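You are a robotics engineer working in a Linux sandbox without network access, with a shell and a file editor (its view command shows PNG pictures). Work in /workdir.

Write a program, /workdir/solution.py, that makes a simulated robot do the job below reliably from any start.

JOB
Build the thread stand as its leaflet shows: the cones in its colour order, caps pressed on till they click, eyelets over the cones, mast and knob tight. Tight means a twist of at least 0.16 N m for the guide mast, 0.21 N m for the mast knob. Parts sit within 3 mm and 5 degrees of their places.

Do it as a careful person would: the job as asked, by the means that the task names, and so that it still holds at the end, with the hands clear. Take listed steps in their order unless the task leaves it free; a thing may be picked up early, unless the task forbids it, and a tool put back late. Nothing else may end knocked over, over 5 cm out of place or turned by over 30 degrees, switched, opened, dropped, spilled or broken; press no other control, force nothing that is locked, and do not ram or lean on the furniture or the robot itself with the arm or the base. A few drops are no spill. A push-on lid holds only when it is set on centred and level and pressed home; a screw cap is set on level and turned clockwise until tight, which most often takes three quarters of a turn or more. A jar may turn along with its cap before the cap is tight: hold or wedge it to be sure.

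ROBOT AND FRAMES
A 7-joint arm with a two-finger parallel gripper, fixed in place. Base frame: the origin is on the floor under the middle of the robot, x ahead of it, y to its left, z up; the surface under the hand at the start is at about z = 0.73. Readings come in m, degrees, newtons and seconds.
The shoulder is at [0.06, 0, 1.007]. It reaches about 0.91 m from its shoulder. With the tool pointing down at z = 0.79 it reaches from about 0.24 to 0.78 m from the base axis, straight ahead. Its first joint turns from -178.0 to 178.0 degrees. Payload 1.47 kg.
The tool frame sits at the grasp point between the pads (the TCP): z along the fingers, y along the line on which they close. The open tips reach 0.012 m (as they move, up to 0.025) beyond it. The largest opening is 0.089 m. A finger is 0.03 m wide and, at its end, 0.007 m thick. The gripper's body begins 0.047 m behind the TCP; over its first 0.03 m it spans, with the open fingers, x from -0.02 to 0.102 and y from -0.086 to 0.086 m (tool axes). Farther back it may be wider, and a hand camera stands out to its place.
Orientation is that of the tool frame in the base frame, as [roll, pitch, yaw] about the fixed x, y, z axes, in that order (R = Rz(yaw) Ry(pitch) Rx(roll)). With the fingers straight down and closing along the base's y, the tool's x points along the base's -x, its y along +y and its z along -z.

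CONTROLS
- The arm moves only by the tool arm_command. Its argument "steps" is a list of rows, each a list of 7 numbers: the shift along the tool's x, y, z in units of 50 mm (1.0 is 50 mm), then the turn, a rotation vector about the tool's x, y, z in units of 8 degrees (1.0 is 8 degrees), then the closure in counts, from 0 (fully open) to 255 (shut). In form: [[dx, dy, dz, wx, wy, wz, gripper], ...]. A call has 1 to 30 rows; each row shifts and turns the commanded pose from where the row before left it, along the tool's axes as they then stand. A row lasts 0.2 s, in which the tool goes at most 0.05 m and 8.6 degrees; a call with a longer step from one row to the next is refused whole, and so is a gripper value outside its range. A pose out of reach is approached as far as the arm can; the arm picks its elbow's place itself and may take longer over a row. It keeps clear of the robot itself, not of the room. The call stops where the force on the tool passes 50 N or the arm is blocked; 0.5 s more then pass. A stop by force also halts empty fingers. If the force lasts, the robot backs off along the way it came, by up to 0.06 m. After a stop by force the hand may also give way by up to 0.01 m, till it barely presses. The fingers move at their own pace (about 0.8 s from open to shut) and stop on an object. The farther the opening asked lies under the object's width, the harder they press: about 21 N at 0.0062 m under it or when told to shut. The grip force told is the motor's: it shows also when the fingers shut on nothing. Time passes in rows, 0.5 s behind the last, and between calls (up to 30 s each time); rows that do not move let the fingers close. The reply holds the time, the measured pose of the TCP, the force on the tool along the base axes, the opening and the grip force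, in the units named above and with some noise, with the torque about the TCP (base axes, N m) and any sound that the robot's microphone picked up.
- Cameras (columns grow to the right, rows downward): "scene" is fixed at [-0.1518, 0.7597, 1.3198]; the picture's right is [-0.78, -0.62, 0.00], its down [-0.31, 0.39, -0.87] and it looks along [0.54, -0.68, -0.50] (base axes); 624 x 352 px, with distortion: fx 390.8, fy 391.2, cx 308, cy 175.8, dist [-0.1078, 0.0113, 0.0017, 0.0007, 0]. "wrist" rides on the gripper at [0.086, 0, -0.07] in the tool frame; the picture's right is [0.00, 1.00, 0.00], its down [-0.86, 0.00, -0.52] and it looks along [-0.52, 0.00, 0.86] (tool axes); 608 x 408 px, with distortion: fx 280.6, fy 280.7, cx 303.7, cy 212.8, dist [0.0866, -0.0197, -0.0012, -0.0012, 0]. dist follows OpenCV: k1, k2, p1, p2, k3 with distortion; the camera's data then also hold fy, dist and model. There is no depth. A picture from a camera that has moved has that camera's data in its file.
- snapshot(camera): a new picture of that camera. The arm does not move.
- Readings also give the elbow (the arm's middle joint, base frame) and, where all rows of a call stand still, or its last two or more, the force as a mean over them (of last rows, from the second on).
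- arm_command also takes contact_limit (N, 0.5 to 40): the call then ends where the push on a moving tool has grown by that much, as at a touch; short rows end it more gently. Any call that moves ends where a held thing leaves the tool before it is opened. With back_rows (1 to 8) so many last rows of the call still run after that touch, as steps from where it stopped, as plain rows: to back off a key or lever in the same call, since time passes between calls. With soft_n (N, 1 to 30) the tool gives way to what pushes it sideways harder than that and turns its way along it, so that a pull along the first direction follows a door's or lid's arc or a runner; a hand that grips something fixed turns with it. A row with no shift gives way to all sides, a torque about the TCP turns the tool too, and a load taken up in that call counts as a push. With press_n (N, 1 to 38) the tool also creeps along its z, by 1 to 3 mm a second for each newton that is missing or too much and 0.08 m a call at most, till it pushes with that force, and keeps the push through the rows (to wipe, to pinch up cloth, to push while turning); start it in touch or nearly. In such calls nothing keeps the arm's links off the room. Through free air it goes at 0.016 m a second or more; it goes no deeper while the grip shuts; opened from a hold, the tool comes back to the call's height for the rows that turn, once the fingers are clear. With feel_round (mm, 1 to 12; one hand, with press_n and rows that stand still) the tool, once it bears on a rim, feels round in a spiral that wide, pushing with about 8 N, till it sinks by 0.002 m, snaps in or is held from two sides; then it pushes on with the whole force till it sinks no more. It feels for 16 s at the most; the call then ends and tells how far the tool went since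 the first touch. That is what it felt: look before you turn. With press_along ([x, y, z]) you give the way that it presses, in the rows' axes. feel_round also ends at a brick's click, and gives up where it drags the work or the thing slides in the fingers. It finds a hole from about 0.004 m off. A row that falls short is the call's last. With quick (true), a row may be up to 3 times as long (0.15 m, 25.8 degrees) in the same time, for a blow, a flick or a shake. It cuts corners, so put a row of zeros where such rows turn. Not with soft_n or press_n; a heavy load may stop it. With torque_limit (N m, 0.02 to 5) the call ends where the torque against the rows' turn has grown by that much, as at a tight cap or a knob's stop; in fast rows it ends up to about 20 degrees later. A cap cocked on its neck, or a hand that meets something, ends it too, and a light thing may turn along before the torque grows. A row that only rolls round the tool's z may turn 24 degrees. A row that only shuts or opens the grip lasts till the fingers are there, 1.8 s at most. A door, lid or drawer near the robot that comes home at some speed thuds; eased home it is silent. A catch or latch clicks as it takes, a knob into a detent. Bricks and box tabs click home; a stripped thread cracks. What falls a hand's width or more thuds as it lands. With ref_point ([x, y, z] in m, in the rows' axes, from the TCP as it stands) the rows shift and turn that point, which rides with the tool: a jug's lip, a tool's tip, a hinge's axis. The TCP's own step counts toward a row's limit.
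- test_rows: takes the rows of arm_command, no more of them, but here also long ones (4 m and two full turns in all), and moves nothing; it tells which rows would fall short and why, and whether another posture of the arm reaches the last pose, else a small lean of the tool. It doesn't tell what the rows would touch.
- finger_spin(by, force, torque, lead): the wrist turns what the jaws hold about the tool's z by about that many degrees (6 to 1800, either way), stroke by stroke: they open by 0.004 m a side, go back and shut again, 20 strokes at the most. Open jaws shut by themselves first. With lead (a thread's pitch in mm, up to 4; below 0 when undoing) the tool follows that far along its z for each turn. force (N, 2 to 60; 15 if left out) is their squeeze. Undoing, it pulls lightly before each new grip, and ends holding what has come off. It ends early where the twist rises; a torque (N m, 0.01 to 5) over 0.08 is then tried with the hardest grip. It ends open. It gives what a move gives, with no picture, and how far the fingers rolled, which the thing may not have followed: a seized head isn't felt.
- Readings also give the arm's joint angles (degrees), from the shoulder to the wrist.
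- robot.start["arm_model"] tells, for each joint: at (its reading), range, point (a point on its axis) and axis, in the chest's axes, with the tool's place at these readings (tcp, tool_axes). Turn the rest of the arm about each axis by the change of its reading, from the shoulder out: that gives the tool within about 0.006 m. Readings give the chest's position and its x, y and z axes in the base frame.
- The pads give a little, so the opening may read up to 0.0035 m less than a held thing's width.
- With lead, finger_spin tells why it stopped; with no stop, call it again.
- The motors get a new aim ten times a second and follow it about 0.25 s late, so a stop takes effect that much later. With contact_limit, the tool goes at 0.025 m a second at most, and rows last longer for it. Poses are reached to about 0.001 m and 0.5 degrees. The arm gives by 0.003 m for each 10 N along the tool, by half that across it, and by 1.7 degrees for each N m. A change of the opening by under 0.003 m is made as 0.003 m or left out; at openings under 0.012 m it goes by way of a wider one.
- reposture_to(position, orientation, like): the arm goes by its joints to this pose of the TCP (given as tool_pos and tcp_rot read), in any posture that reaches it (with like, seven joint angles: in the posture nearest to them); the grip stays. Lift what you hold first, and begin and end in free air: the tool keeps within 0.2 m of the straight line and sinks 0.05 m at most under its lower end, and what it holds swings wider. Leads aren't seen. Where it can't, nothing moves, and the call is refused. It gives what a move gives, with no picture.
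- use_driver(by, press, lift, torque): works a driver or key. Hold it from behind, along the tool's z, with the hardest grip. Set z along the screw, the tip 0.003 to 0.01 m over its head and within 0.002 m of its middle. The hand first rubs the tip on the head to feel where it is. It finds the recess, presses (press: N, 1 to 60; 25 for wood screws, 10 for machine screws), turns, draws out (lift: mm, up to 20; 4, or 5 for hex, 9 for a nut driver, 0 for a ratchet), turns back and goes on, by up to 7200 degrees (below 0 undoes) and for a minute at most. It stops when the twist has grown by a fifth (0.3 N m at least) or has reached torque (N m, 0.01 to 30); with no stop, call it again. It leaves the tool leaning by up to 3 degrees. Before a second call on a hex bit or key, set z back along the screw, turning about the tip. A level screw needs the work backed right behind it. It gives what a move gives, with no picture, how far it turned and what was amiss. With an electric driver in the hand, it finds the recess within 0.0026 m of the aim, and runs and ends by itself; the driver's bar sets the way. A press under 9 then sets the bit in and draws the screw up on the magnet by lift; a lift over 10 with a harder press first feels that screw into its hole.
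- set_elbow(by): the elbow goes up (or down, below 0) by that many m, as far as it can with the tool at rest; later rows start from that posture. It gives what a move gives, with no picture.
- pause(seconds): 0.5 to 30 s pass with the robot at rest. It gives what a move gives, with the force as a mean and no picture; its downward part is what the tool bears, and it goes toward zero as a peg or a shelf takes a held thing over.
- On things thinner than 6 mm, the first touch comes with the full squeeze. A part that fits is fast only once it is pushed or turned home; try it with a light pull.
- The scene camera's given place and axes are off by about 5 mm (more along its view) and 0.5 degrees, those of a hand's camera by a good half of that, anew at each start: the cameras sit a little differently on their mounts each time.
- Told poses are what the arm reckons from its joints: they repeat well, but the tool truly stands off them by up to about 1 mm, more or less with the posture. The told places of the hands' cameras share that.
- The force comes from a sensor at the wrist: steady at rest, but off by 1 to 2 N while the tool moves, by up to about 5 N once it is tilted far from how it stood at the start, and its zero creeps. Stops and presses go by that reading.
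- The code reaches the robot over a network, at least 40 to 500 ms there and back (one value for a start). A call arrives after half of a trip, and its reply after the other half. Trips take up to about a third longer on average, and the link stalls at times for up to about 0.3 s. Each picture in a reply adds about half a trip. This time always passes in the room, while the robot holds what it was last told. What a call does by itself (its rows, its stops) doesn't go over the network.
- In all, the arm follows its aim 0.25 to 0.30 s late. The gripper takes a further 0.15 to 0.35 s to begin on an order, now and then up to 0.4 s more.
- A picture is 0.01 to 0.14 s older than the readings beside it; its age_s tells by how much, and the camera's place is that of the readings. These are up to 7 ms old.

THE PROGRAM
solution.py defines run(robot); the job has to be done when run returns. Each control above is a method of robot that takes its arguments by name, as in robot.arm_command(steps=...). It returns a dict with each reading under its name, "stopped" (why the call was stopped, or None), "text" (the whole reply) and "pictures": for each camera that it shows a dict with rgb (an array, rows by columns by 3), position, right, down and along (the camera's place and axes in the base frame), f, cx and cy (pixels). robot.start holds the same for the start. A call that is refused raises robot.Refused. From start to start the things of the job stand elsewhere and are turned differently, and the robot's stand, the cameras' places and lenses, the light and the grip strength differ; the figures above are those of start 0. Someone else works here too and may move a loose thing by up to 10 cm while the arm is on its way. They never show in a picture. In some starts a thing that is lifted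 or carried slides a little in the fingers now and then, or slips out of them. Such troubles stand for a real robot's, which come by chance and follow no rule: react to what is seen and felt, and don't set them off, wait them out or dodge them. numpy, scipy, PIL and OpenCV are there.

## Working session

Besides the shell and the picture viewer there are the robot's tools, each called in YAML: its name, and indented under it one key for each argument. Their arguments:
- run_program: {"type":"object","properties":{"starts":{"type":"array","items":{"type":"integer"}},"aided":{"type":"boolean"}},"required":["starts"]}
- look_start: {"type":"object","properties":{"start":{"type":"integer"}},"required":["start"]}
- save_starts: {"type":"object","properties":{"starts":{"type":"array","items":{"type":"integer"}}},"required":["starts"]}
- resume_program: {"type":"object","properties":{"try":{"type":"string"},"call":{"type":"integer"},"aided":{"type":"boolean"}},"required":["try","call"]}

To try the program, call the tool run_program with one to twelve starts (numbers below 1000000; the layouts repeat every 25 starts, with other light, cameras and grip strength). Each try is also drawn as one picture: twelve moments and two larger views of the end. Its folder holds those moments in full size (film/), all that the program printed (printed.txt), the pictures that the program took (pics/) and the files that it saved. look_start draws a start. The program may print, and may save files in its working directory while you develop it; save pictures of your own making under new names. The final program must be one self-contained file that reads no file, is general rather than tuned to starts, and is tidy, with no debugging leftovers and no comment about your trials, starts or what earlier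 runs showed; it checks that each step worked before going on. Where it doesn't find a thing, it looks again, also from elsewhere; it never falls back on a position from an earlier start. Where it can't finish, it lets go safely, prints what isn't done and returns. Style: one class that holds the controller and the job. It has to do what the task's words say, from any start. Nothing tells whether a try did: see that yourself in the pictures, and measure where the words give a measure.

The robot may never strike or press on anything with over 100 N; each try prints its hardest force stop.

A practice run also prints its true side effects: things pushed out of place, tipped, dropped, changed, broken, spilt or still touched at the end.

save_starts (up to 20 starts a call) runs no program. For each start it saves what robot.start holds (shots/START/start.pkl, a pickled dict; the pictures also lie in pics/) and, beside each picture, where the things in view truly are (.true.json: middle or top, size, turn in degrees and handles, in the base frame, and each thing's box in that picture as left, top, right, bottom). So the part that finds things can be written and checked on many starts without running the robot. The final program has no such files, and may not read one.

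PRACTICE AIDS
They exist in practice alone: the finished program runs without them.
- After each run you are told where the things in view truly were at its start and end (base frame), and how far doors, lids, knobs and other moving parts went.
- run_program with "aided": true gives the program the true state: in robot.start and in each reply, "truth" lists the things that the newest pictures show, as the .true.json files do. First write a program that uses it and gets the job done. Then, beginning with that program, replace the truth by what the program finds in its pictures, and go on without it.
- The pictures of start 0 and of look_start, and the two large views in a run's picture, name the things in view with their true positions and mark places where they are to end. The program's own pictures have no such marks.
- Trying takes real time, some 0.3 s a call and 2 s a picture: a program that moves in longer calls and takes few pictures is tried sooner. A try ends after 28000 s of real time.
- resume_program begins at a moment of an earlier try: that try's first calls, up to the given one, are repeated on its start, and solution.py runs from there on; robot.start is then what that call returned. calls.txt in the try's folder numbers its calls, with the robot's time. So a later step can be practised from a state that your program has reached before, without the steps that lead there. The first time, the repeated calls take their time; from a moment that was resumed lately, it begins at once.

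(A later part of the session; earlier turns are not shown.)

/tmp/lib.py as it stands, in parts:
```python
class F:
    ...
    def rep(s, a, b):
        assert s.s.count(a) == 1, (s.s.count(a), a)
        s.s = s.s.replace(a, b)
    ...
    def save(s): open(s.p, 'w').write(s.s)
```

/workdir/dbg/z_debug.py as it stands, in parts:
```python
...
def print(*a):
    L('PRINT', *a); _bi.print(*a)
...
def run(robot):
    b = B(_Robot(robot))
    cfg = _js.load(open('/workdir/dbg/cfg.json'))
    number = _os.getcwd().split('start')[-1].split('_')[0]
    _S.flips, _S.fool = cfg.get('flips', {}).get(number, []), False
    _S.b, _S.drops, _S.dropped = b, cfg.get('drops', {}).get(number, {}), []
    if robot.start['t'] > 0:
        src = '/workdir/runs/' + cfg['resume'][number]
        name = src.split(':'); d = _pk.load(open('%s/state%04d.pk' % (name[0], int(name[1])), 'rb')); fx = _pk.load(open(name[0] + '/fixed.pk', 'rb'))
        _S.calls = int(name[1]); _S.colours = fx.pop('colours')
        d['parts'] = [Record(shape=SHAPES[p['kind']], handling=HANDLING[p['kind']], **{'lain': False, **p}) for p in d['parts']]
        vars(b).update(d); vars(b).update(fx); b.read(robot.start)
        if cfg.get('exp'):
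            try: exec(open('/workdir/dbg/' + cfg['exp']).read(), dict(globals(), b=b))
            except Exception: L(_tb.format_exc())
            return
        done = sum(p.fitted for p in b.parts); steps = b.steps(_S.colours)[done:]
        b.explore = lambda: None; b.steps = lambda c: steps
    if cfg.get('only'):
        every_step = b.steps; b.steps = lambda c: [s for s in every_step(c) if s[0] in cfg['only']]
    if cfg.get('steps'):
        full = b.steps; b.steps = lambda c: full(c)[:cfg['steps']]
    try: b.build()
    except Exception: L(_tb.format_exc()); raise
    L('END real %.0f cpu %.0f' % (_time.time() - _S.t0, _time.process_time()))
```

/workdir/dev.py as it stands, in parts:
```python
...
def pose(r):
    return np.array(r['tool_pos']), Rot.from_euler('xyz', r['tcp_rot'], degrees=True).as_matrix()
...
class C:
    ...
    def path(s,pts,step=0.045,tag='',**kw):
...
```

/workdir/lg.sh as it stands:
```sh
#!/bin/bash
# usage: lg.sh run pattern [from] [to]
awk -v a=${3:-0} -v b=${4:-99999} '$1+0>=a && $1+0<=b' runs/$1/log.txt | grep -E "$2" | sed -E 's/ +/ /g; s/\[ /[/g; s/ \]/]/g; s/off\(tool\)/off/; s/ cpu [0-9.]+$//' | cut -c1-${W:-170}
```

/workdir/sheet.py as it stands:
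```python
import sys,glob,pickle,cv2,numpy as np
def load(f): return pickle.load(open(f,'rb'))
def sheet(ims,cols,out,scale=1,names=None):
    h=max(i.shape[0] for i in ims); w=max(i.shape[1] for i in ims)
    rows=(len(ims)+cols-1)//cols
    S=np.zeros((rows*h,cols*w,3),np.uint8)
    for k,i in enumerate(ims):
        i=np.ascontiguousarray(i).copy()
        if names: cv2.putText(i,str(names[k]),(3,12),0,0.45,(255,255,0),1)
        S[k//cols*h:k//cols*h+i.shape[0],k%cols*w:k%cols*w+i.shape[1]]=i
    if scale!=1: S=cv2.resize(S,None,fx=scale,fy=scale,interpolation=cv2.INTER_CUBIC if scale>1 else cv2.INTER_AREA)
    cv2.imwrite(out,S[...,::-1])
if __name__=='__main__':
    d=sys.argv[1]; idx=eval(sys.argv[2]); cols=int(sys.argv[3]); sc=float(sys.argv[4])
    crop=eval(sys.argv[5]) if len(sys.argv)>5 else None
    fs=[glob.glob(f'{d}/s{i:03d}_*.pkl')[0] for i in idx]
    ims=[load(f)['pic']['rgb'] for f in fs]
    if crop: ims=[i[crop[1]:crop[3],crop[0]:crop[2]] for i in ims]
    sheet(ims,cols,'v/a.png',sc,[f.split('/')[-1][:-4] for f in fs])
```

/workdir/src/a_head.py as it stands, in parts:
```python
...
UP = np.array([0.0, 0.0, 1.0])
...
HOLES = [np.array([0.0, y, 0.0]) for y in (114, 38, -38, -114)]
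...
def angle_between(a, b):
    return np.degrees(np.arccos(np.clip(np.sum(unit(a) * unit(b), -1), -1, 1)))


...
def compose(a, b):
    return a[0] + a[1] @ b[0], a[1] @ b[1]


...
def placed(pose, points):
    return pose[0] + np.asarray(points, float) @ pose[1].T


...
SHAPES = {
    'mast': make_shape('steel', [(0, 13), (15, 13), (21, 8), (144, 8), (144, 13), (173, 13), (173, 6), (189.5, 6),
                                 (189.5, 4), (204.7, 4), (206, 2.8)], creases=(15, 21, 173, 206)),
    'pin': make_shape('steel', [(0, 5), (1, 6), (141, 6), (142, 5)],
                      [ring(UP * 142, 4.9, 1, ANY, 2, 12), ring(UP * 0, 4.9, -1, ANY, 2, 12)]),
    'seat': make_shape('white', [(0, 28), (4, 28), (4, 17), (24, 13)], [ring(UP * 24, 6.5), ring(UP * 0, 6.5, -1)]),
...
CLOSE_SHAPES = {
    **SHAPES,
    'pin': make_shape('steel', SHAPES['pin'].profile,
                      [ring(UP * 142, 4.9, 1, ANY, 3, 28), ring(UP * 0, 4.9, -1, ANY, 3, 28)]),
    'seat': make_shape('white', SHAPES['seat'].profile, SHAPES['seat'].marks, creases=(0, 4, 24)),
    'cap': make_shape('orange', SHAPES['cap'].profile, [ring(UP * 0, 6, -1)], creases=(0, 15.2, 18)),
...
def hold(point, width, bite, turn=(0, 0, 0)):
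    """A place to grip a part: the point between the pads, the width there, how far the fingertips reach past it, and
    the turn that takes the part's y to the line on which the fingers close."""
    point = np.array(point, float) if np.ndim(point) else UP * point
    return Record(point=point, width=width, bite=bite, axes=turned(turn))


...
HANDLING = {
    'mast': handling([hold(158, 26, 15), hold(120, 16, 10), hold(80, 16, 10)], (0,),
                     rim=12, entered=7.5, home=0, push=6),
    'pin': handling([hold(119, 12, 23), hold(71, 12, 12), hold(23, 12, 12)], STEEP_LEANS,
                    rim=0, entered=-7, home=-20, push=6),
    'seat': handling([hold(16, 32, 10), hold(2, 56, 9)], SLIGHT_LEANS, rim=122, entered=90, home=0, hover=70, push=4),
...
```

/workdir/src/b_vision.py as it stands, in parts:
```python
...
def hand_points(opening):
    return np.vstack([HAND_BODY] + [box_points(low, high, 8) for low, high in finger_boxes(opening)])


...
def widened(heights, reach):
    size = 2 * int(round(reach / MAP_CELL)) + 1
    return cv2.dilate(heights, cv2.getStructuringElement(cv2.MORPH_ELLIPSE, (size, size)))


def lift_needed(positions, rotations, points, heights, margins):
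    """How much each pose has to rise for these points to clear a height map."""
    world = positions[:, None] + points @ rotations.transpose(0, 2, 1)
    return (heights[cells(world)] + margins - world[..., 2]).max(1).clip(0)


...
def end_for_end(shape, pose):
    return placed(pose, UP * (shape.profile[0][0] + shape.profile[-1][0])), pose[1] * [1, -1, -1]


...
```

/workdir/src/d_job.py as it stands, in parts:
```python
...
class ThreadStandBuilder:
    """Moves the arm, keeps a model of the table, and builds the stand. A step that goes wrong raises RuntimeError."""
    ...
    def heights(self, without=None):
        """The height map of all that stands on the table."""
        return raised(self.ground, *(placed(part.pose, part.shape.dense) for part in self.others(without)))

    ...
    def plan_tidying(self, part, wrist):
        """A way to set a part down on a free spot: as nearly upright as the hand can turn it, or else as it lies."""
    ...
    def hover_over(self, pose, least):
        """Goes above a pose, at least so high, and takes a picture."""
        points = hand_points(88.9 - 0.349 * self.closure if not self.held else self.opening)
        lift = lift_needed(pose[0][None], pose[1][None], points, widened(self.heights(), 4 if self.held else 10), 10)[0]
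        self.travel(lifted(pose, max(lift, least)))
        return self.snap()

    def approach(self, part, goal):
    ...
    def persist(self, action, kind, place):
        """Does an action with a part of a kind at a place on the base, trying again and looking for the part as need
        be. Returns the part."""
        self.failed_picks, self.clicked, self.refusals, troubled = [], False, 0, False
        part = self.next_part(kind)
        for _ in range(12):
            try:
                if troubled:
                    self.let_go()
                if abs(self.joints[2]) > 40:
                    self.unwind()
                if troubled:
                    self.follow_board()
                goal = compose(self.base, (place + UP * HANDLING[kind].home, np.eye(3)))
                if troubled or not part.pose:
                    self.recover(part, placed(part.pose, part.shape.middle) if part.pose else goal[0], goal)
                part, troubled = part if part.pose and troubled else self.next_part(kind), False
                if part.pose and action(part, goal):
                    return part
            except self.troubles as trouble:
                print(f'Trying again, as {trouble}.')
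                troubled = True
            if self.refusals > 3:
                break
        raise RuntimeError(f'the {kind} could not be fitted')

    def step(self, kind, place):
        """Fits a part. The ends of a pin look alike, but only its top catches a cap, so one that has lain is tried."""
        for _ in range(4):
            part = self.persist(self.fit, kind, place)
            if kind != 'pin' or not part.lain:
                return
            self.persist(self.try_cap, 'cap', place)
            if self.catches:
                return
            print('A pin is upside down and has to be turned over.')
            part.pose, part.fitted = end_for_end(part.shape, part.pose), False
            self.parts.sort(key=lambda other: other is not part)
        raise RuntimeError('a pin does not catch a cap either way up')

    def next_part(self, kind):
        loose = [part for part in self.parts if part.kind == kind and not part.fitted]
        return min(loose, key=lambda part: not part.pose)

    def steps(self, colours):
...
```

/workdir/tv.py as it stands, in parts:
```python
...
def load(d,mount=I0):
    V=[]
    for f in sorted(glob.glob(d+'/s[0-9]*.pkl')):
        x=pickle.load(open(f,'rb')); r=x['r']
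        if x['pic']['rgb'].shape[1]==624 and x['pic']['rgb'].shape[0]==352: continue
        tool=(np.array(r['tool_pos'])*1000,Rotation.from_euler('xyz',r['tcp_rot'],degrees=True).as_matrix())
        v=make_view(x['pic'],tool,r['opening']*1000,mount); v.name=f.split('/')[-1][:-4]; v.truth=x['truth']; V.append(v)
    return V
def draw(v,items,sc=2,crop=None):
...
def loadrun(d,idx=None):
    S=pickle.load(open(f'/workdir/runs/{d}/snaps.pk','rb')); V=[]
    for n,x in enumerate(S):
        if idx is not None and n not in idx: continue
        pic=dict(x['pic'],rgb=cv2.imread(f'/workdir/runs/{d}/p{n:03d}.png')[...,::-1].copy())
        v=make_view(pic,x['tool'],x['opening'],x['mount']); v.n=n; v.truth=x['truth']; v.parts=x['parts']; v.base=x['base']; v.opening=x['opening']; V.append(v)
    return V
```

```bash
cd /workdir && cat > /tmp/p.py <<'E'
import sys; sys.path.insert(0,'/workdir/dbg')
from lib import F
f=F('/workdir/src/d_job.py')
f.rep("""        points = hand_points(88.9 - 0.349 * self.closure if not self.held else self.opening)
        lift = lift_needed(pose[0][None], pose[1][None], points, widened(self.heights(), 4 if self.held else 10), 10)[0]
""","""        points = hand_points(88.9 - 0.349 * self.closure if not self.held else self.opening)
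        if self.held:
            points = np.vstack([points, placed(self.held.grasp, self.held.shape.sparse)])
        lift = lift_needed(pose[0][None], pose[1][None], points, widened(self.heights(), 4 if self.held else 10), 10)[0]
""")
f.rep("""        part = self.next_part(kind)
        for _ in range(12):""","""        part = self.next_part(kind, place)
        for _ in range(12):""")
f.rep("part if part.pose and troubled else self.next_part(kind), False","part if part.pose and troubled else self.next_part(kind, place), False")
f.rep("""            self.parts.sort(key=lambda other: other is not part)
""","")
f.rep("""    def next_part(self, kind):
        loose = [part for part in self.parts if part.kind == kind and not part.fitted]
        return min(loose, key=lambda part: not part.pose)
""","""    def next_part(self, kind, place):
        \"\"\"A loose part of a kind: one that is in the way at the place, or else the first that has been found.\"\"\"
        loose = [part for part in self.parts if part.kind == kind and not part.fitted]
        found = [part for part in loose if part.pose]
        in_the_way = [part for part in found if np.linalg.norm((part.pose[0] - placed(self.base, place))[:2]) < 15]
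        return (in_the_way or found or loose)[0]
""")
f.save()
f=F('/workdir/src/a_head.py')
f.rep("hold(71, 12, 12), hold(23, 12, 12)]","hold(71, 12, 7), hold(23, 12, 7)]")
f.save()
E
python3 /tmp/p.py; cat dbg/../t43.py | head -20; cat > t60.py <<'E'
from t43 import *
import glob
def builder_n(run,k):
    st=[l for l in open(f'runs/{run}/log.txt') if '=== STEP pin' in l]
    d=pickle.load(open(f'runs/{run}/state{int(st[k].split()[1][1:]):04d}.pk','rb')); fx=pickle.load(open(f'runs/{run}/fixed.pk','rb'))
    b=ThreadStandBuilder.__new__(ThreadStandBuilder); d['parts']=[Record(shape=SHAPES[p['kind']],handling=HANDLING[p['kind']],**p) for p in d['parts']]
    vars(b).update(d); vars(b).update(fx); b.failed_picks=[]; b.missed=[]; return b
for run in sys.argv[1:]:
    out=[]
    for k in range(4):
        b=builder_n(run,k); p=b.next_part('pin',HOLES[k]); p.pose=end_for_end(p.shape,compose(b.base,(HOLES[k]-20*UP,np.eye(3))))
        pl=b.plan_tidying(p,180)
        out.append('NONE' if not pl else 'h%d o%d c%.0f %.0f/%.0f l%.0f'%(pl.hold.point[2],pl.opening,pl.cost,angle_between(-UP,pl.pick[1][:,2]),angle_between(-UP,pl.place[1][:,2]),pl.lift))
    print(run,' | '.join(out),flush=True)
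E
nproc; ls runs | grep -E "^0(19|21)_" | xargs -P 4 -n 3 python3 t60.py 2>&1 | tail -30
```

```text
# offline recover on saved views: run, views, kind
from t40 import *
def state(run,n):
    b,V0=builder(run); v=loadrun(run,[n])[0]; fx=pickle.load(open(f'runs/{run}/fixed.pk','rb'))
    b.base=v.base; b.floor,b.ground,b.first_views=fx['floor'],fx['ground'],fx['first_views']
    for p,(k,pose,h) in zip(b.parts,sorted(v.parts,key=lambda x:SEARCH_ORDER.index(x[0]))): p.pose=pose; p.fitted=pose is not None and abs(placed(inverse(b.base),pose[0])[0]-30)<31 and abs(placed(inverse(b.base),pose[0])[1])<116
    return b
def show(b,p,V):
    if not p.pose: return print(p.kind,'MISSING')
    mid=placed(p.pose,p.shape.middle); T=[t for v in V for t in v.truth if p.kind in t['name'].split()]
    t=min(T,key=lambda t:np.linalg.norm(np.array(t['centre'])*1000-mid)) if T else None
    print(p.kind,mid.round(),'tilt %.0f q%.2f'%(angle_between(UP,p.pose[1][:,2]),quality(p.shape,p.pose,V)),t and ((mid-np.array(t['centre'])*1000).round(1),t['tilt']))
if __name__=='__main__':
    run=sys.argv[1]; idx=[int(a) for a in sys.argv[2].split(',')]; b=state(run,idx[0]); V=loadrun(run,idx)
    miss=[p for p in b.parts if not p.pose]; t=time.process_time()
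    c=np.mean([on_level(v,v.centre[None],740)[0] for v in V],0)
    b.locate(V,c,170 if len(V)<5 else 620); print('cpu %.1f'%(time.process_time()-t))
    for p in miss: show(b,p,V)
    if len(sys.argv)>3:
        W=loadrun(run,[int(a) for a in sys.argv[3].split(',')]); p=miss[0]; b.examine(p,W); show(b,p,W)
2
019_start42 h23 o29 c31 66/24 l8 | h23 o29 c32 66/24 l8 | h23 o29 c32 66/24 l8 | h71 o29 c32 66/24 l8
019_start34 h23 o29 c31 66/24 l8 | h23 o29 c31 66/24 l8 | h23 o29 c31 66/24 l8 | h23 o29 c31 66/24 l8
019_start23 h23 o29 c31 66/24 l8 | h23 o29 c32 66/24 l8 | h23 o29 c32 66/24 l8 | h23 o29 c32 66/24 l8
019_start37 h71 o29 c32 66/24 l8 | h71 o29 c32 66/24 l8 | h71 o29 c32 66/24 l8 | h71 o29 c32 66/24 l8
019_start46 h71 o29 c34 66/24 l8 | h23 o29 c32 66/24 l8 | h23 o29 c32 66/24 l8 | h71 o29 c32 66/24 l8
019_start27 h23 o29 c31 66/24 l8 | h23 o29 c33 66/24 l8 | h23 o29 c33 66/24 l8 | h23 o29 c33 66/24 l8
019_start39 h23 o29 c32 66/24 l8 | h23 o29 c32 66/24 l8 | h23 o29 c32 66/24 l8 | h71 o29 c32 66/24 l8
019_start35 h23 o29 c32 66/24 l8 | h23 o29 c33 66/24 l8 | h23 o29 c33 66/24 l8 | h23 o29 c33 66/24 l8
019_start30 h23 o29 c31 66/24 l8 | h23 o29 c32 66/24 l8 | h23 o29 c32 66/24 l8 | h23 o29 c32 66/24 l8
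019_start36 h23 o29 c32 66/24 l8 | h23 o29 c32 66/24 l8 | h71 o29 c32 66/24 l8 | h71 o29 c32 66/24 l8
019_start47 h23 o29 c31 66/24 l8 | h23 o29 c33 66/24 l8 | h23 o29 c33 66/24 l8 | h23 o29 c33 66/24 l8
019_start4 h23 o29 c32 66/24 l8 | h23 o29 c33 66/24 l8 | h71 o29 c33 66/24 l8 | h23 o29 c33 66/24 l8
021_start18 h23 o29 c31 66/24 l8 | h23 o29 c31 66/24 l8 | h23 o29 c31 66/24 l8 | h23 o29 c31 66/24 l8
021_start0 h23 o29 c32 66/24 l8 | h23 o29 c33 66/24 l8 | h23 o29 c33 66/24 l8 | h23 o29 c33 66/24 l8
021_start4 h23 o29 c34 66/24 l8 | h23 o29 c32 66/24 l8 | h23 o29 c33 66/24 l8 | h23 o29 c33 66/24 l8
021_start7 h71 o29 c32 66/24 l8 | h23 o29 c32 66/24 l8 | h23 o29 c32 66/24 l8 | h23 o29 c32 66/24 l8
021_start1 h23 o29 c32 66/24 l8 | h23 o29 c32 66/24 l8 | h23 o29 c32 66/24 l8 | h23 o29 c32 66/24 l8
021_start2 h23 o29 c31 66/24 l8 | h23 o29 c33 66/24 l8 | h71 o29 c33 66/24 l8 | h71 o29 c33 66/24 l8
021_start5 h23 o29 c32 66/24 l8 | h23 o29 c32 66/24 l8 | h23 o29 c32 66/24 l8 | h23 o29 c32 66/24 l8
021_start8 h23 o29 c31 66/24 l8 | h23 o29 c33 66/24 l8 | h23 o29 c33 66/24 l8 | h71 o29 c32 66/24 l8
021_start3 h23 o29 c32 66/24 l8 | h23 o29 c32 66/24 l8 | h23 o29 c32 66/24 l8 | h23 o29 c31 66/24 l8
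021_start6 h23 o29 c31 66/24 l8 | h23 o29 c32 66/24 l8 | h23 o29 c33 66/24 l8 | h71 o29 c32 66/24 l8
021_start10 h23 o29 c33 66/24 l8 | h23 o29 c33 66/24 l8 | h23 o29 c33 66/24 l8 | h23 o29 c33 66/24 l8
021_start9 h23 o29 c31 66/24 l8 | h23 o29 c31 66/24 l8 | h23 o29 c31 66/24 l8 | h23 o29 c31 66/24 l8
```

```bash
cd /workdir && for s in 1 2 3; do echo "-- $s"; W=175 ./lg.sh 025_start$s "plan pin cost.*lean -[3-6]0|hold pin|peck pin|sits pin" 300 990 | awk '/peck pin miss/{n++; next} {if(n) print "   misses",n; n=0; print}' | cut -c1-175; done; grep -n "def " tv.py
```

```text
-- 1
 330 c161 hold pin moved [-0. -0. 0.1] [-0.1 0.1 0.] [152.1 477.8 781.2] err [-0.9 0.8 0.2] tilt 90.0/90 q0.88 snap 28
 359 c177 plan pin cost 27.5 pick [472.7 73.5 769.8 256.8 14.9 26.1] place [520.5 66.7 864.2 308.3 15.5 -58.] lift 0.0 lean -60 open 29
 363 c180 plan pin cost 27.1 pick [472.7 73.5 769.8 256.7 14.9 26.] place [520.4 66.7 864.2 308.3 15.5 -58.] lift 0.0 lean -60 open 29
 374 c186 hold pin moved [-0.2 -0.2 0.5] [0.1 -0.1 -0.1] [289. 485.5 875.9] err [-1. 0.5 0.9] tilt 0.3/180 q0.65 snap 35
 376 c188 hold pin moved [-0.1 -1.4 0.3] [0.1 -0. -0.2] [290.8 482.8 856.3] err [-0.2 -0.2 1.3] tilt 0.6/179 q1.00 snap 36
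 382 c191 peck pin ON off -0.08 0.04 over rim -20.3
 385 c194 sits pin False [289.3 484.1 816.] err [0.3 0.1 1.] tilt 0.0/180 q0.83
 393 c199 sits pin True [289.3 484.1 816.] err [0.3 0.1 1.] tilt 0.0/180 q0.82
 468 c235 hold pin moved [-0.1 0.2 0.2] [-0.2 0.2 0.1] [150.7 477.5 781.2] err [-1.3 0.5 0.2] tilt 89.8/90 q0.92 snap 43
 497 c251 plan pin cost 27.4 pick [476.9 73.4 769.8 259.1 13.9 26.6] place [520.4 66.7 864.2 308.3 15.5 -58.] lift 0.0 lean -60 open 29
 501 c254 plan pin cost 27.2 pick [474.1 73.5 769.8 255.5 15.5 25.7] place [520.4 66.7 864.2 308.3 15.5 -58.] lift 0.0 lean -60 open 29
 513 c261 hold pin moved [0.4 0.1 0.] [0. 0.3 -0.] [288.3 484.9 876.6] err [-1.7 1.9 0.6] tilt 0.4/2 q0.61 snap 50
 516 c263 hold pin moved [-0. -0.3 0.1] [0.1 -0. -0.1] [289.3 483.4 855.9] err [-1.7 1.4 0.9] tilt 0.3/2 q0.44 snap 51
   misses 12
 575 c320 hold pin moved [0.4 -0.5 0.3] [0.1 -0.3 -0.2] [289.7 483.6 875.6] err [3.7 1.6 -1.4] tilt 0.5/6 q0.70 snap 52
 577 c322 hold pin moved [-0.4 -1.2 -0.2] [0.2 -0.2 -0.3] [289.2 483. 856.3] err [3.2 1. -1.7] tilt 0.5/7 q0.93 snap 53
   misses 7
 607 c349 hold pin moved [0.6 0.3 -0.1] [-0. 0.4 0.] [288.8 485.1 830.8] err [8.8 2.1 -3.2] tilt 0.4/14 q0.69 snap 54
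   misses 2
 612 c354 hold pin moved [8.6 -0.1 -17.5] [-0.1 6.7 0.2] [280.3 480.5 830.7] err [0.3 -0.5 -3.3] tilt 6.9/15 q0.99 snap 55
   misses 2
 618 c359 hold pin moved [0.3 0.2 -0.] [-0. 0.3 0.] [298.8 486.3 829.3] err [1.8 -0.7 -3.7] tilt 7.1/17 q0.74 snap 56
   misses 1
 622 c362 peck pin ON off -0.24 -1.00 over rim -7.4
 624 c365 sits pin False [289.3 484.1 816.] tilt 0.0 q0.60
 633 c370 sits pin False [289.3 484.1 816.] tilt 0.0 q0.37
 696 c406 hold pin moved [-0.6 -0. -0.3] [0. 0.1 0.] [174. 463.7 780.9] err [0. -0.3 1.9] tilt 90.0/90 q0.57 snap 70
 724 c422 plan pin cost 30.7 pick [470. 70.5 769.8 258.8 15.3 25.8] place [520.4 66.7 864.2 308.3 15.5 -58.] lift 0.0 lean -60 open 29
 729 c425 plan pin cost 27.8 pick [469.5 70.3 769.8 258.8 15.4 25.8] place [520.4 66.7 864.2 308.3 15.5 -58.] lift 0.0 lean -60 open 29
 739 c431 hold pin moved [-0.2 0.3 0.5] [-0.1 0. 0.1] [289.3 485.4 876.3] err [-0.7 1.4 1.3] tilt 0.2/1 q0.47 snap 77
 742 c433 hold pin moved [0.2 0.2 -0.3] [-0. 0.1 0.] [288.4 483.6 855.7] err [-1.6 1.6 0.7] tilt 0.3/2 q0.42 snap 78
   misses 12
 792 c479 hold pin moved [-0.2 -0.4 -0.1] [0.1 -0.1 -0.1] [289. 484.2 876.5] err [3. 2.2 -0.5] tilt 0.1/6 q0.59 snap 79
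 795 c481 hold pin moved [-0.5 -0.3 0.1] [0. -0.3 -0.] [289.2 483.3 856.5] err [3.2 1.3 -0.5] tilt 0.5/6 q0.53 snap 80
   misses 8
 823 c506 hold pin moved [-0. -0.2 -0.1] [-0.1 0. 0.2] [289.4 482.9 830.8] err [10.4 2.9 -3.2] tilt 0.9/15 q0.75 snap 81
   misses 2
 827 c510 hold pin moved [10.5 -0.1 -18.2] [0. 7.1 -0.] [277.3 479.7 829.4] err [0.3 -0.3 -3.6] tilt 6.9/18 q0.98 snap 82
   misses 1
 834 c515 peck pin ON off 0.02 0.06 over rim -7.4
 837 c518 sits pin False [289.3 484.1 816.] tilt 0.0 q0.48
 845 c523 sits pin False [289.3 484.1 816.] tilt 0.0 q0.37
 911 c561 hold pin moved [0.1 -0.2 -0.4] [0.1 -0.4 -0.1] [150.4 477.9 781.] err [-0.6 0.9 1.] tilt 90.3/90 q0.82 snap 96
 945 c579 plan pin cost 27.5 pick [472.3 73.6 769.8 256.3 15. 26.] place [520.4 66.7 864.2 308.3 15.5 -58.] lift 0.0 lean -60 open 29
 950 c582 plan pin cost 27.1 pick [472.2 73.6 769.8 256.3 15. 26.] place [520.4 66.7 864.2 308.3 15.5 -58.] lift 0.0 lean -60 open 29
 961 c588 hold pin moved [-0.7 -0.2 0.8] [-0.1 -0.4 0.1] [290.3 484.9 875.2] err [-0.7 -0.1 1.2] tilt 0.5/0 q0.69 snap 103
 963 c590 hold pin moved [-0.4 0.1 0.4] [-0. -0.2 0.1] [289.4 484.1 856.4] err [-0.6 0.1 1.4] tilt 0.4/0 q0.70 snap 104
 972 c596 peck pin ON off -0.51 0.76 over rim -19.9
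 975 c599 sits pin False [289.3 484.1 816.] err [0.3 0.1 1.] tilt 0.0/0 q0.73
 983 c604 sits pin True [289.3 484.1 816.] err [0.3 0.1 1.] tilt 0.0/0 q0.80
-- 2
 304 c143 peck pin ON off 0.32 0.12 over rim -19.8
 307 c146 sits pin True [546.8 112.8 816.1] err [-0.2 0.8 1.1] tilt 0.0/0 q0.80
 328 c158 hold pin moved [-0.7 0. 0.4] [-0.1 -0.2 -0.] [546.5 36.8 876.9] err [-0.5 -0.2 0.9] tilt 0.5/1 q0.89 snap 32
 331 c160 hold pin moved [-0.1 -0.6 -0.1] [0.1 0.1 0.] [546.7 36.2 855.3] err [-0.3 0.2 1.3] tilt 0.3/1 q0.88 snap 33
 338 c163 peck pin ON off 0.89 0.02 over rim -20.1
 340 c166 sits pin True [546.8 36.8 816.1] err [-0.2 0.8 1.1] tilt 0.0/0 q0.82
 429 c206 hold pin moved [-0. 0.1 0.1] [-0.1 0.1 0.] [433.2 340.8 781.3] err [-0.8 0.8 -0.7] tilt 90.0/90 q0.73 snap 38
 475 c232 hold pin moved [-0.2 -0.6 -0.6] [0. 0.5 -0.] [442.8 287.6 779.7] err [-0.2 -0.4 0.7] tilt 90.3/90 q0.82 snap 45
 522 c258 hold pin moved [-0.4 0.3 0.3] [0. 0.1 -0.] [433. 342.1 781.4] err [-1. 2.1 0.4] tilt 89.9/90 q0.74 snap 52
 556 c276 plan pin cost 28.3 pick [488.4 37.1 769.9 252.5 28.3 10.1] place [468.6 6. 864.3 324.1 -30. -52.] lift 0.0 lean -60 open 29
 560 c279 plan pin cost 27.8 pick [488.3 37.1 769.9 252.5 28.3 10.] place [468.5 6. 864.3 324.1 -30. -52.] lift 0.0 lean -60 open 29
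 572 c285 hold pin moved [-0.2 0.4 -0.1] [0.1 -0.1 -0.2] [548.9 37.4 877.] err [-0.1 0.4 1.] tilt 0.2/180 q0.87 snap 59
 574 c287 hold pin moved [-0.8 -0.7 0.6] [0.1 -0.4 -0.1] [546.2 37.2 855.8] err [-0.8 1.2 0.8] tilt 0.5/180 q0.85 snap 60
 582 c291 peck pin ON off -0.31 0.78 over rim -20.5
 585 c294 sits pin True [546.8 36.8 816.1] err [-0.2 0.8 1.1] tilt 0.0/180 q0.81
 672 c333 hold pin moved [-0.1 0.3 0.2] [-0.1 0.2 0.] [432.7 341.9 782.] err [-0.3 0.9 -0.] tilt 89.5/90 q0.75 snap 65
 724 c361 hold pin moved [-0.1 -0.4 -0.3] [0. 0.1 -0.1] [442.3 285.7 779.] err [0.3 -0.3 1.] tilt 90.2/90 q0.76 snap 72
 754 c377 plan pin cost 36.0 pick [469.6 31.2 769.9 258. 28.3 9.9] place [468.4 6. 864.3 324. -30. -52.] lift 0.0 lean -60 open 22
 775 c391 hold pin moved [0.7 -0.2 1.4] [-0. -0.5 0.] [433.3 340.4 780.4] err [0.3 0.4 0.4] tilt 89.2/90 q0.79 snap 80
 822 c417 hold pin moved [-0.4 0.1 0.2] [0. 0.1 0.1] [443.2 286.7 781.4] err [0.2 1.7 0.4] tilt 89.9/90 q0.70 snap 87
 852 c433 plan pin cost 28.0 pick [458. 31.2 769.9 248.6 29.6 5.1] place [468.7 6. 864.3 324.1 -30. -52.] lift 0.0 lean -60 open 29
 856 c436 plan pin cost 27.4 pick [458. 31.2 769.9 248.8 29.6 5.2] place [468.7 6. 864.3 324.1 -30. -52.] lift 0.0 lean -60 open 29
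 868 c442 hold pin moved [-1.1 0.6 0.4] [-0.1 -0.8 0.2] [548.3 37.3 877.2] err [-0.7 0.3 1.2] tilt 0.6/0 q0.89 snap 94
 870 c444 hold pin moved [0. 0.2 0.2] [-0. 0.1 0.] [546.5 37.1 855.1] err [-0.5 1.1 0.1] tilt 0.2/1 q0.87 snap 95
 878 c448 peck pin ON off 0.03 0.94 over rim -20.7
 881 c451 sits pin True [546.8 36.8 816.1] err [-0.2 0.8 1.1] tilt 0.0/0 q0.83
-- 3
 400 c202 hold pin moved [-0.1 0.1 0.4] [-0.1 0.4 0.] [539.9 135. 780.5] err [0.9 -1. 0.5] tilt 89.6/90 q0.92 snap 41
 427 c218 plan pin cost 26.7 pick [479.4 21.2 769.7 108.8 -23. -19.3] place [513.6 37.3 864.1 107.8 34.4 49.2] lift 0.0 lean -60 open 29
 431 c221 plan pin cost 26.2 pick [479.6 21.2 769.7 108.7 -23. -19.2] place [513.6 37.3 864.1 107.8 34.4 49.2] lift 0.0 lean -60 open 29
 442 c227 hold pin moved [-1.3 0.3 1.1] [-0.2 -0.6 0.3] [448.9 325.5 876.7] err [0.9 0.5 0.7] tilt 0.9/179 q0.81 snap 48
 444 c229 hold pin moved [-0. 0.2 -0.] [-0.1 0. 0.1] [448.7 324.4 855.5] err [0.7 0.4 0.5] tilt 0.5/180 q0.85 snap 49
 450 c232 peck pin ON off 0.03 -1.39 over rim -20.6
 453 c235 sits pin True [449.1 324.7 815.9] err [0.1 0.7 0.9] tilt 0.0/180 q0.92
 543 c271 hold pin moved [-0.1 0.1 0.3] [-0.1 0.4 0.] [537.5 136.3 782.5] err [0.5 -0.7 0.5] tilt 89.6/90 q0.95 snap 54
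 570 c287 plan pin cost 26.7 pick [479.5 21.1 769.7 109.3 -22.8 -19.4] place [513.5 37.3 864.1 107.8 34.4 49.2] lift 0.0 lean -60 open 29
 574 c290 plan pin cost 26.2 pick [479.6 21.2 769.7 109.2 -22.9 -19.4] place [513.6 37.3 864.1 107.8 34.4 49.2] lift 0.0 lean -60 open 29
 585 c296 hold pin moved [-0.2 -0.1 0.3] [-0. -0. 0.1] [449.9 324.8 876.8] err [-0.1 -0.2 0.8] tilt 0.2/0 q0.98 snap 61
 588 c298 hold pin moved [-0.4 -0.3 0.1] [-0. -0.2 0.] [450.1 324.5 855.] err [0.1 0.5 1.] tilt 0.1/0 q0.89 snap 62
 593 c301 peck pin ON off 0.07 0.50 over rim -20.2
 596 c304 sits pin True [449.1 324.7 815.9] err [0.1 0.7 0.9] tilt 0.0/0 q0.94
 663 c343 hold pin moved [0. -0.1 0.] [-0.2 0.1 0.] [502.2 271.9 877.] err [0.2 0.9 1.] tilt 0.1/0 q0.96 snap 69
 666 c345 hold pin moved [0. -0.3 0.2] [0.1 0.1 -0.] [502.8 270.7 855.5] err [-0.2 0.7 0.5] tilt 0.4/0 q0.94 snap 70
 672 c348 peck pin ON off -0.35 -0.38 over rim -20.3
 674 c351 sits pin True [502.9 271. 815.9] err [-0.1 -0. 0.9] tilt 0.0/0 q0.92
7:def load(d,mount=I0):
15:def draw(v,items,sc=2,crop=None):
24:def truebase(truth):
27:def mv(m): return np.r_[m[0],Rotation.from_matrix(m[1]).as_rotvec(degrees=True)]
28:def loadrun(d,idx=None):
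```

```bash
cd /workdir && sed -n 1,45p tv.py; grep -n "^def \|^class " src/b_vision.py
```

```text
import pickle,glob,sys,time,os,types
import numpy as np,cv2
np.set_printoptions(precision=2,suppress=True,linewidth=170)
for f in sorted(glob.glob('/workdir/src/*.py')): exec(compile(open(f).read(),f,'exec'))
from sheet import sheet
I0=(np.zeros(3),np.eye(3))
def load(d,mount=I0):
    V=[]
    for f in sorted(glob.glob(d+'/s[0-9]*.pkl')):
        x=pickle.load(open(f,'rb')); r=x['r']
        if x['pic']['rgb'].shape[1]==624 and x['pic']['rgb'].shape[0]==352: continue
        tool=(np.array(r['tool_pos'])*1000,Rotation.from_euler('xyz',r['tcp_rot'],degrees=True).as_matrix())
        v=make_view(x['pic'],tool,r['opening']*1000,mount); v.name=f.split('/')[-1][:-4]; v.truth=x['truth']; V.append(v)
    return V
def draw(v,items,sc=2,crop=None):
    im=cv2.resize(v.rgb.astype(np.uint8),None,fx=sc,fy=sc,interpolation=cv2.INTER_CUBIC)
    for sh,p in items:
        P,N,L,K=contour(sh,p[0][None],p[1][None],v.eye)
        for u,l,k in zip(project(v,P[0]),L[0],K):
            if l>0 and np.abs(u).max()<2000: cv2.circle(im,tuple(np.round((u+0.5)*sc-0.5).astype(int).tolist()),1 if sc>1 else 0,[(0,255,0),(255,255,0),(255,0,255),(0,255,255),(255,255,255)][k],-1)
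    if crop is not None:
        c,r=crop; u=((project(v,c)+0.5)*sc).astype(int); im=cv2.copyMakeBorder(im,r,r,r,r,0); u=np.clip(u,0,np.array(im.shape[1::-1])-2*r); im=im[u[1]:u[1]+2*r,u[0]:u[0]+2*r]
    return im
def truebase(truth):
    g=[t for t in truth if t['name']=='thread guide'][0]; R=turned(UP*(g['yaw']+90))
    return np.r_[np.array(g['centre'][:2])*1000,765]+R@[139.5,0,0],R
def mv(m): return np.r_[m[0],Rotation.from_matrix(m[1]).as_rotvec(degrees=True)]
def loadrun(d,idx=None):
    S=pickle.load(open(f'/workdir/runs/{d}/snaps.pk','rb')); V=[]
    for n,x in enumerate(S):
        if idx is not None and n not in idx: continue
        pic=dict(x['pic'],rgb=cv2.imread(f'/workdir/runs/{d}/p{n:03d}.png')[...,::-1].copy())
        v=make_view(pic,x['tool'],x['opening'],x['mount']); v.n=n; v.truth=x['truth']; v.parts=x['parts']; v.base=x['base']; v.opening=x['opening']; V.append(v)
    return V
5:def fingertip(opening):
10:def finger_boxes(opening):
28:def hand_points(opening):
34:def make_view(picture, tool, opening, mount):
60:def remount(view, mount):
64:def covered(views, parts):
76:def project(view, points):
81:def on_level(view, pixels, z):
87:def sample(image, pixels, how=cv2.INTER_LINEAR):
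94:def likeness(logs, paint):
105:def layer(view, paint):
113:def contour(shape, positions, rotations, eye):
153:def contrast(inner, outer, kinds):
161:def match(shape, positions, rotations, views, gap=0.0):
183:def quality(shape, pose, views):
190:def evidence(shape, pose, views):
196:def climb(shape, pose, views, spread, frame=np.eye(3), rounds=6, count=160):
212:def measure_edges(shape, pose, view, reach, masked):
240:def refine(shape, pose, views, slack, frame=np.eye(3), prior=None, mount=None, masked=True, reaches=(3, 2, 1.5, 1.5)):
273:def dark_dots(view, z, diameter):
290:def straight_lines(view, z):
308:def cells(points):
313:def raised(heights, *clouds):
321:def widened(heights, reach):
326:def lift_needed(positions, rotations, points, heights, margins):
332:def facing(axes):
338:def level_axes(angles):
342:def all_axes(count):
348:def lay_down(shape, spots, axes, ground):
359:def resting_axes(kind, step):
365:def every(middles, rotations, shape):
371:def end_for_end(shape, pose):
375:def depth_below_middle(shape, rotation):
379:def paint_mask(kind, view, spots):
395:def guesses(kind, views, spots, ground):
420:def paint_votes(paint, size, views, spots):
430:def room_above(spots, heights, reach, rise):
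438:def caught(kind, views, spots, heights):
451:def white_bar(views, spots, heights):
466:def fallen_guide(views, spots, heights):
480:def fallen_rods(kind, views, level, ground, allowed):
491:def overlap(shape, pose, other_shape, other_pose):
498:def merit(shape, positions, rotations, views, gap=0.0):
504:def apart(shape, poses, views, wanted):
513:def search(shape, views, families, wanted, taken, earlier=()):
543:def settle(kind, pose, views, floor):
568:def settle_any_way(kind, pose, views, floor):
```

```bash
cd /workdir && cat > t61.py <<'E'
from tv import *
V=loadrun('025_start1',[36,50,51,78])
ims=[]
for v in V:
    pose=[p for k,p,h in v.parts if h][0]
    ims.append(draw(v,[(CLOSE_SHAPES['pin'],pose)],sc=2)[0:816,400:820])
cv2.imwrite('v/a.png',np.hstack(ims)[...,::-1])
E
python3 t61.py; sed -n 183,272p src/b_vision.py
```

```text
def quality(shape, pose, views):
    """The share of a part's edges that the two most telling pictures show; about 0.9 at its true pose."""
    scores = sorted((match(shape, pose[0][None], pose[1][None], [view]) for view in views), key=lambda s: -s[0][0])
    support, total = np.sum([score for score in scores if score[1][0] > 20][:2] or [[[0], [0]]], 0)[:, 0]
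    return float(support / total + 0.35) if total else 0.0


def evidence(shape, pose, views):
    """How many of a part's edge points lie within about a pixel of a clear edge in the pictures."""
    edges = [measure_edges(shape, pose, view, 2, True)[2:] for view in views]
    return float(sum(np.sum(weights * np.exp(-offsets ** 2 / 1.5)) for offsets, weights in edges))


def climb(shape, pose, views, spread, frame=np.eye(3), rounds=6, count=160):
    """Random search round a pose. The spread gives shifts and turns about the axes of frame."""
    random = np.random.default_rng(0)
    middles, rotations = placed(pose, shape.middle)[None], pose[1][None]
    for k in range(rounds):
        steps = random.normal(size=(count, 6)) * spread * 0.62 ** k
        steps[0] = 0
        parents = np.arange(count) % len(middles)
        middles = middles[parents] + steps[:, :3] @ frame.T
        rotations = turned(steps[:, 3:] @ frame.T) @ rotations[parents]
        support, _ = match(shape, middles - rotations @ shape.middle, rotations, views, 2.5 * 0.7 ** k)
        best = np.argsort(-support)[:5]
        middles, rotations = middles[best], rotations[best]
    return middles[0] - rotations[0] @ shape.middle, rotations[0]


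def measure_edges(shape, pose, view, reach, masked):
    """Finds each edge to a fraction of a pixel: points, normals (pixels per mm), offsets (pixels), weights."""
    points, normals, lengths, kinds = contour(shape, pose[0][None], pose[1][None], view.eye)
    pixels = project(view, points[0])
    keep = (lengths[0] > 0) & (kinds != PLAIN) & (np.abs(pixels - view.centre) < view.centre - 8).all(1)
    if masked:
        keep &= sample(view.free, pixels, cv2.INTER_NEAREST) > 0
    points, normals, lengths, kinds = points[0, keep], normals[0, keep], lengths[0, keep], kinds[keep]
    if not keep.any():
        return points, normals, lengths, lengths
    scale = view.f / ((points - view.eye) @ view.axes[:, 2])
    tangents = unit(np.cross(normals, points - view.eye))
    offsets = np.arange(-reach - 0.75, reach + 0.76, 0.25)
    steps = (offsets[:, None, None, None] * normals + np.array([-1.0, 0, 1])[:, None, None] * tangents) / scale[:, None]
    colours = sample(view.rgb, project(view, points + steps), cv2.INTER_CUBIC).mean(1).clip(0)
    logs = np.log(colours + 10)
    tones = np.dstack([logs, likeness(logs, shape.paint)])
    slope = np.linalg.norm(colours[4:] - colours[:-4], axis=-1)
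    offsets = offsets[2:-2]
    merit = slope * (0.3 + 0.7 * (contrast(tones[:-4], tones[4:], kinds) > 0)) / (1 + (offsets[:, None] / reach) ** 2)
    peaks = (slope[1:-1] >= slope[2:]) & (slope[1:-1] > slope[:-2])
    k, n = (merit[1:-1] * peaks).argmax(0) + 1, np.arange(len(points))
    a, b, c = slope[k - 1, n], slope[k, n], slope[k + 1, n]
    found = offsets[k] + 0.125 * np.clip((a - c) / np.minimum(a - 2 * b + c, -1e-6), -2, 2)
    weights = peaks[k - 1, n] * np.clip(b / 15, 0, 1) ** 2 * np.clip(lengths * scale / 4, 0, 1)
    return points, normals * scale[:, None], found, weights


def refine(shape, pose, views, slack, frame=np.eye(3), prior=None, mount=None, masked=True, reaches=(3, 2, 1.5, 1.5)):
    """Least-squares fit of a pose to the edges in the pictures. The slack tells how far it may lie off the
    prior, in shifts and turns about the axes of frame. Given the camera's mount, it fits that as well."""
    prior = prior or pose
    slack = np.r_[slack, 0.15, [4.0] * 3 + [0.5] * 3 if mount else [1e-4] * 6]
    swell = 0.0
    for reach in reaches:
        middle, rows, misses, weights = placed(pose, shape.middle), [], [], []
        for view in views:
            points, normals, found, weight = measure_edges(shape, pose, view, reach, masked)
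            rows.append(np.c_[normals @ frame, np.radians(np.cross(points - middle, normals) @ frame),
                              np.ones(len(points)), -normals @ view.axes,
                              -np.radians(np.cross(points - view.eye, normals) @ view.axes)])
            misses.append(found - swell)
            weights.append(weight)
        rows, misses, weights = np.vstack(rows), np.concatenate(misses), np.concatenate(weights)
        off = np.r_[(middle - placed(prior, shape.middle)) @ frame,
                    rotation_vector(pose[1] @ prior[1].T) @ frame, swell,
                    np.r_[mount[0], rotation_vector(mount[1])] if mount else np.zeros(6)]
        step = np.zeros(13)
        for width in (reach, reach / 2, reach / 3, reach / 4):
            trust = rows.T * weights / (1 + ((misses - rows @ step) / width) ** 2) / 0.7 ** 2
            step = np.linalg.solve(trust @ rows + np.diag(slack ** -2), trust @ misses - off / slack ** 2)
        rotation = turned(frame @ step[3:6]) @ pose[1]
        pose = middle + frame @ step[:3] - rotation @ shape.middle, rotation
        swell += step[6]
        if mount:
            mount = compose(mount, (step[7:10], turned(step[10:])))
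            for view in views:
                remount(view, mount)
    return (pose, mount) if mount else pose
```

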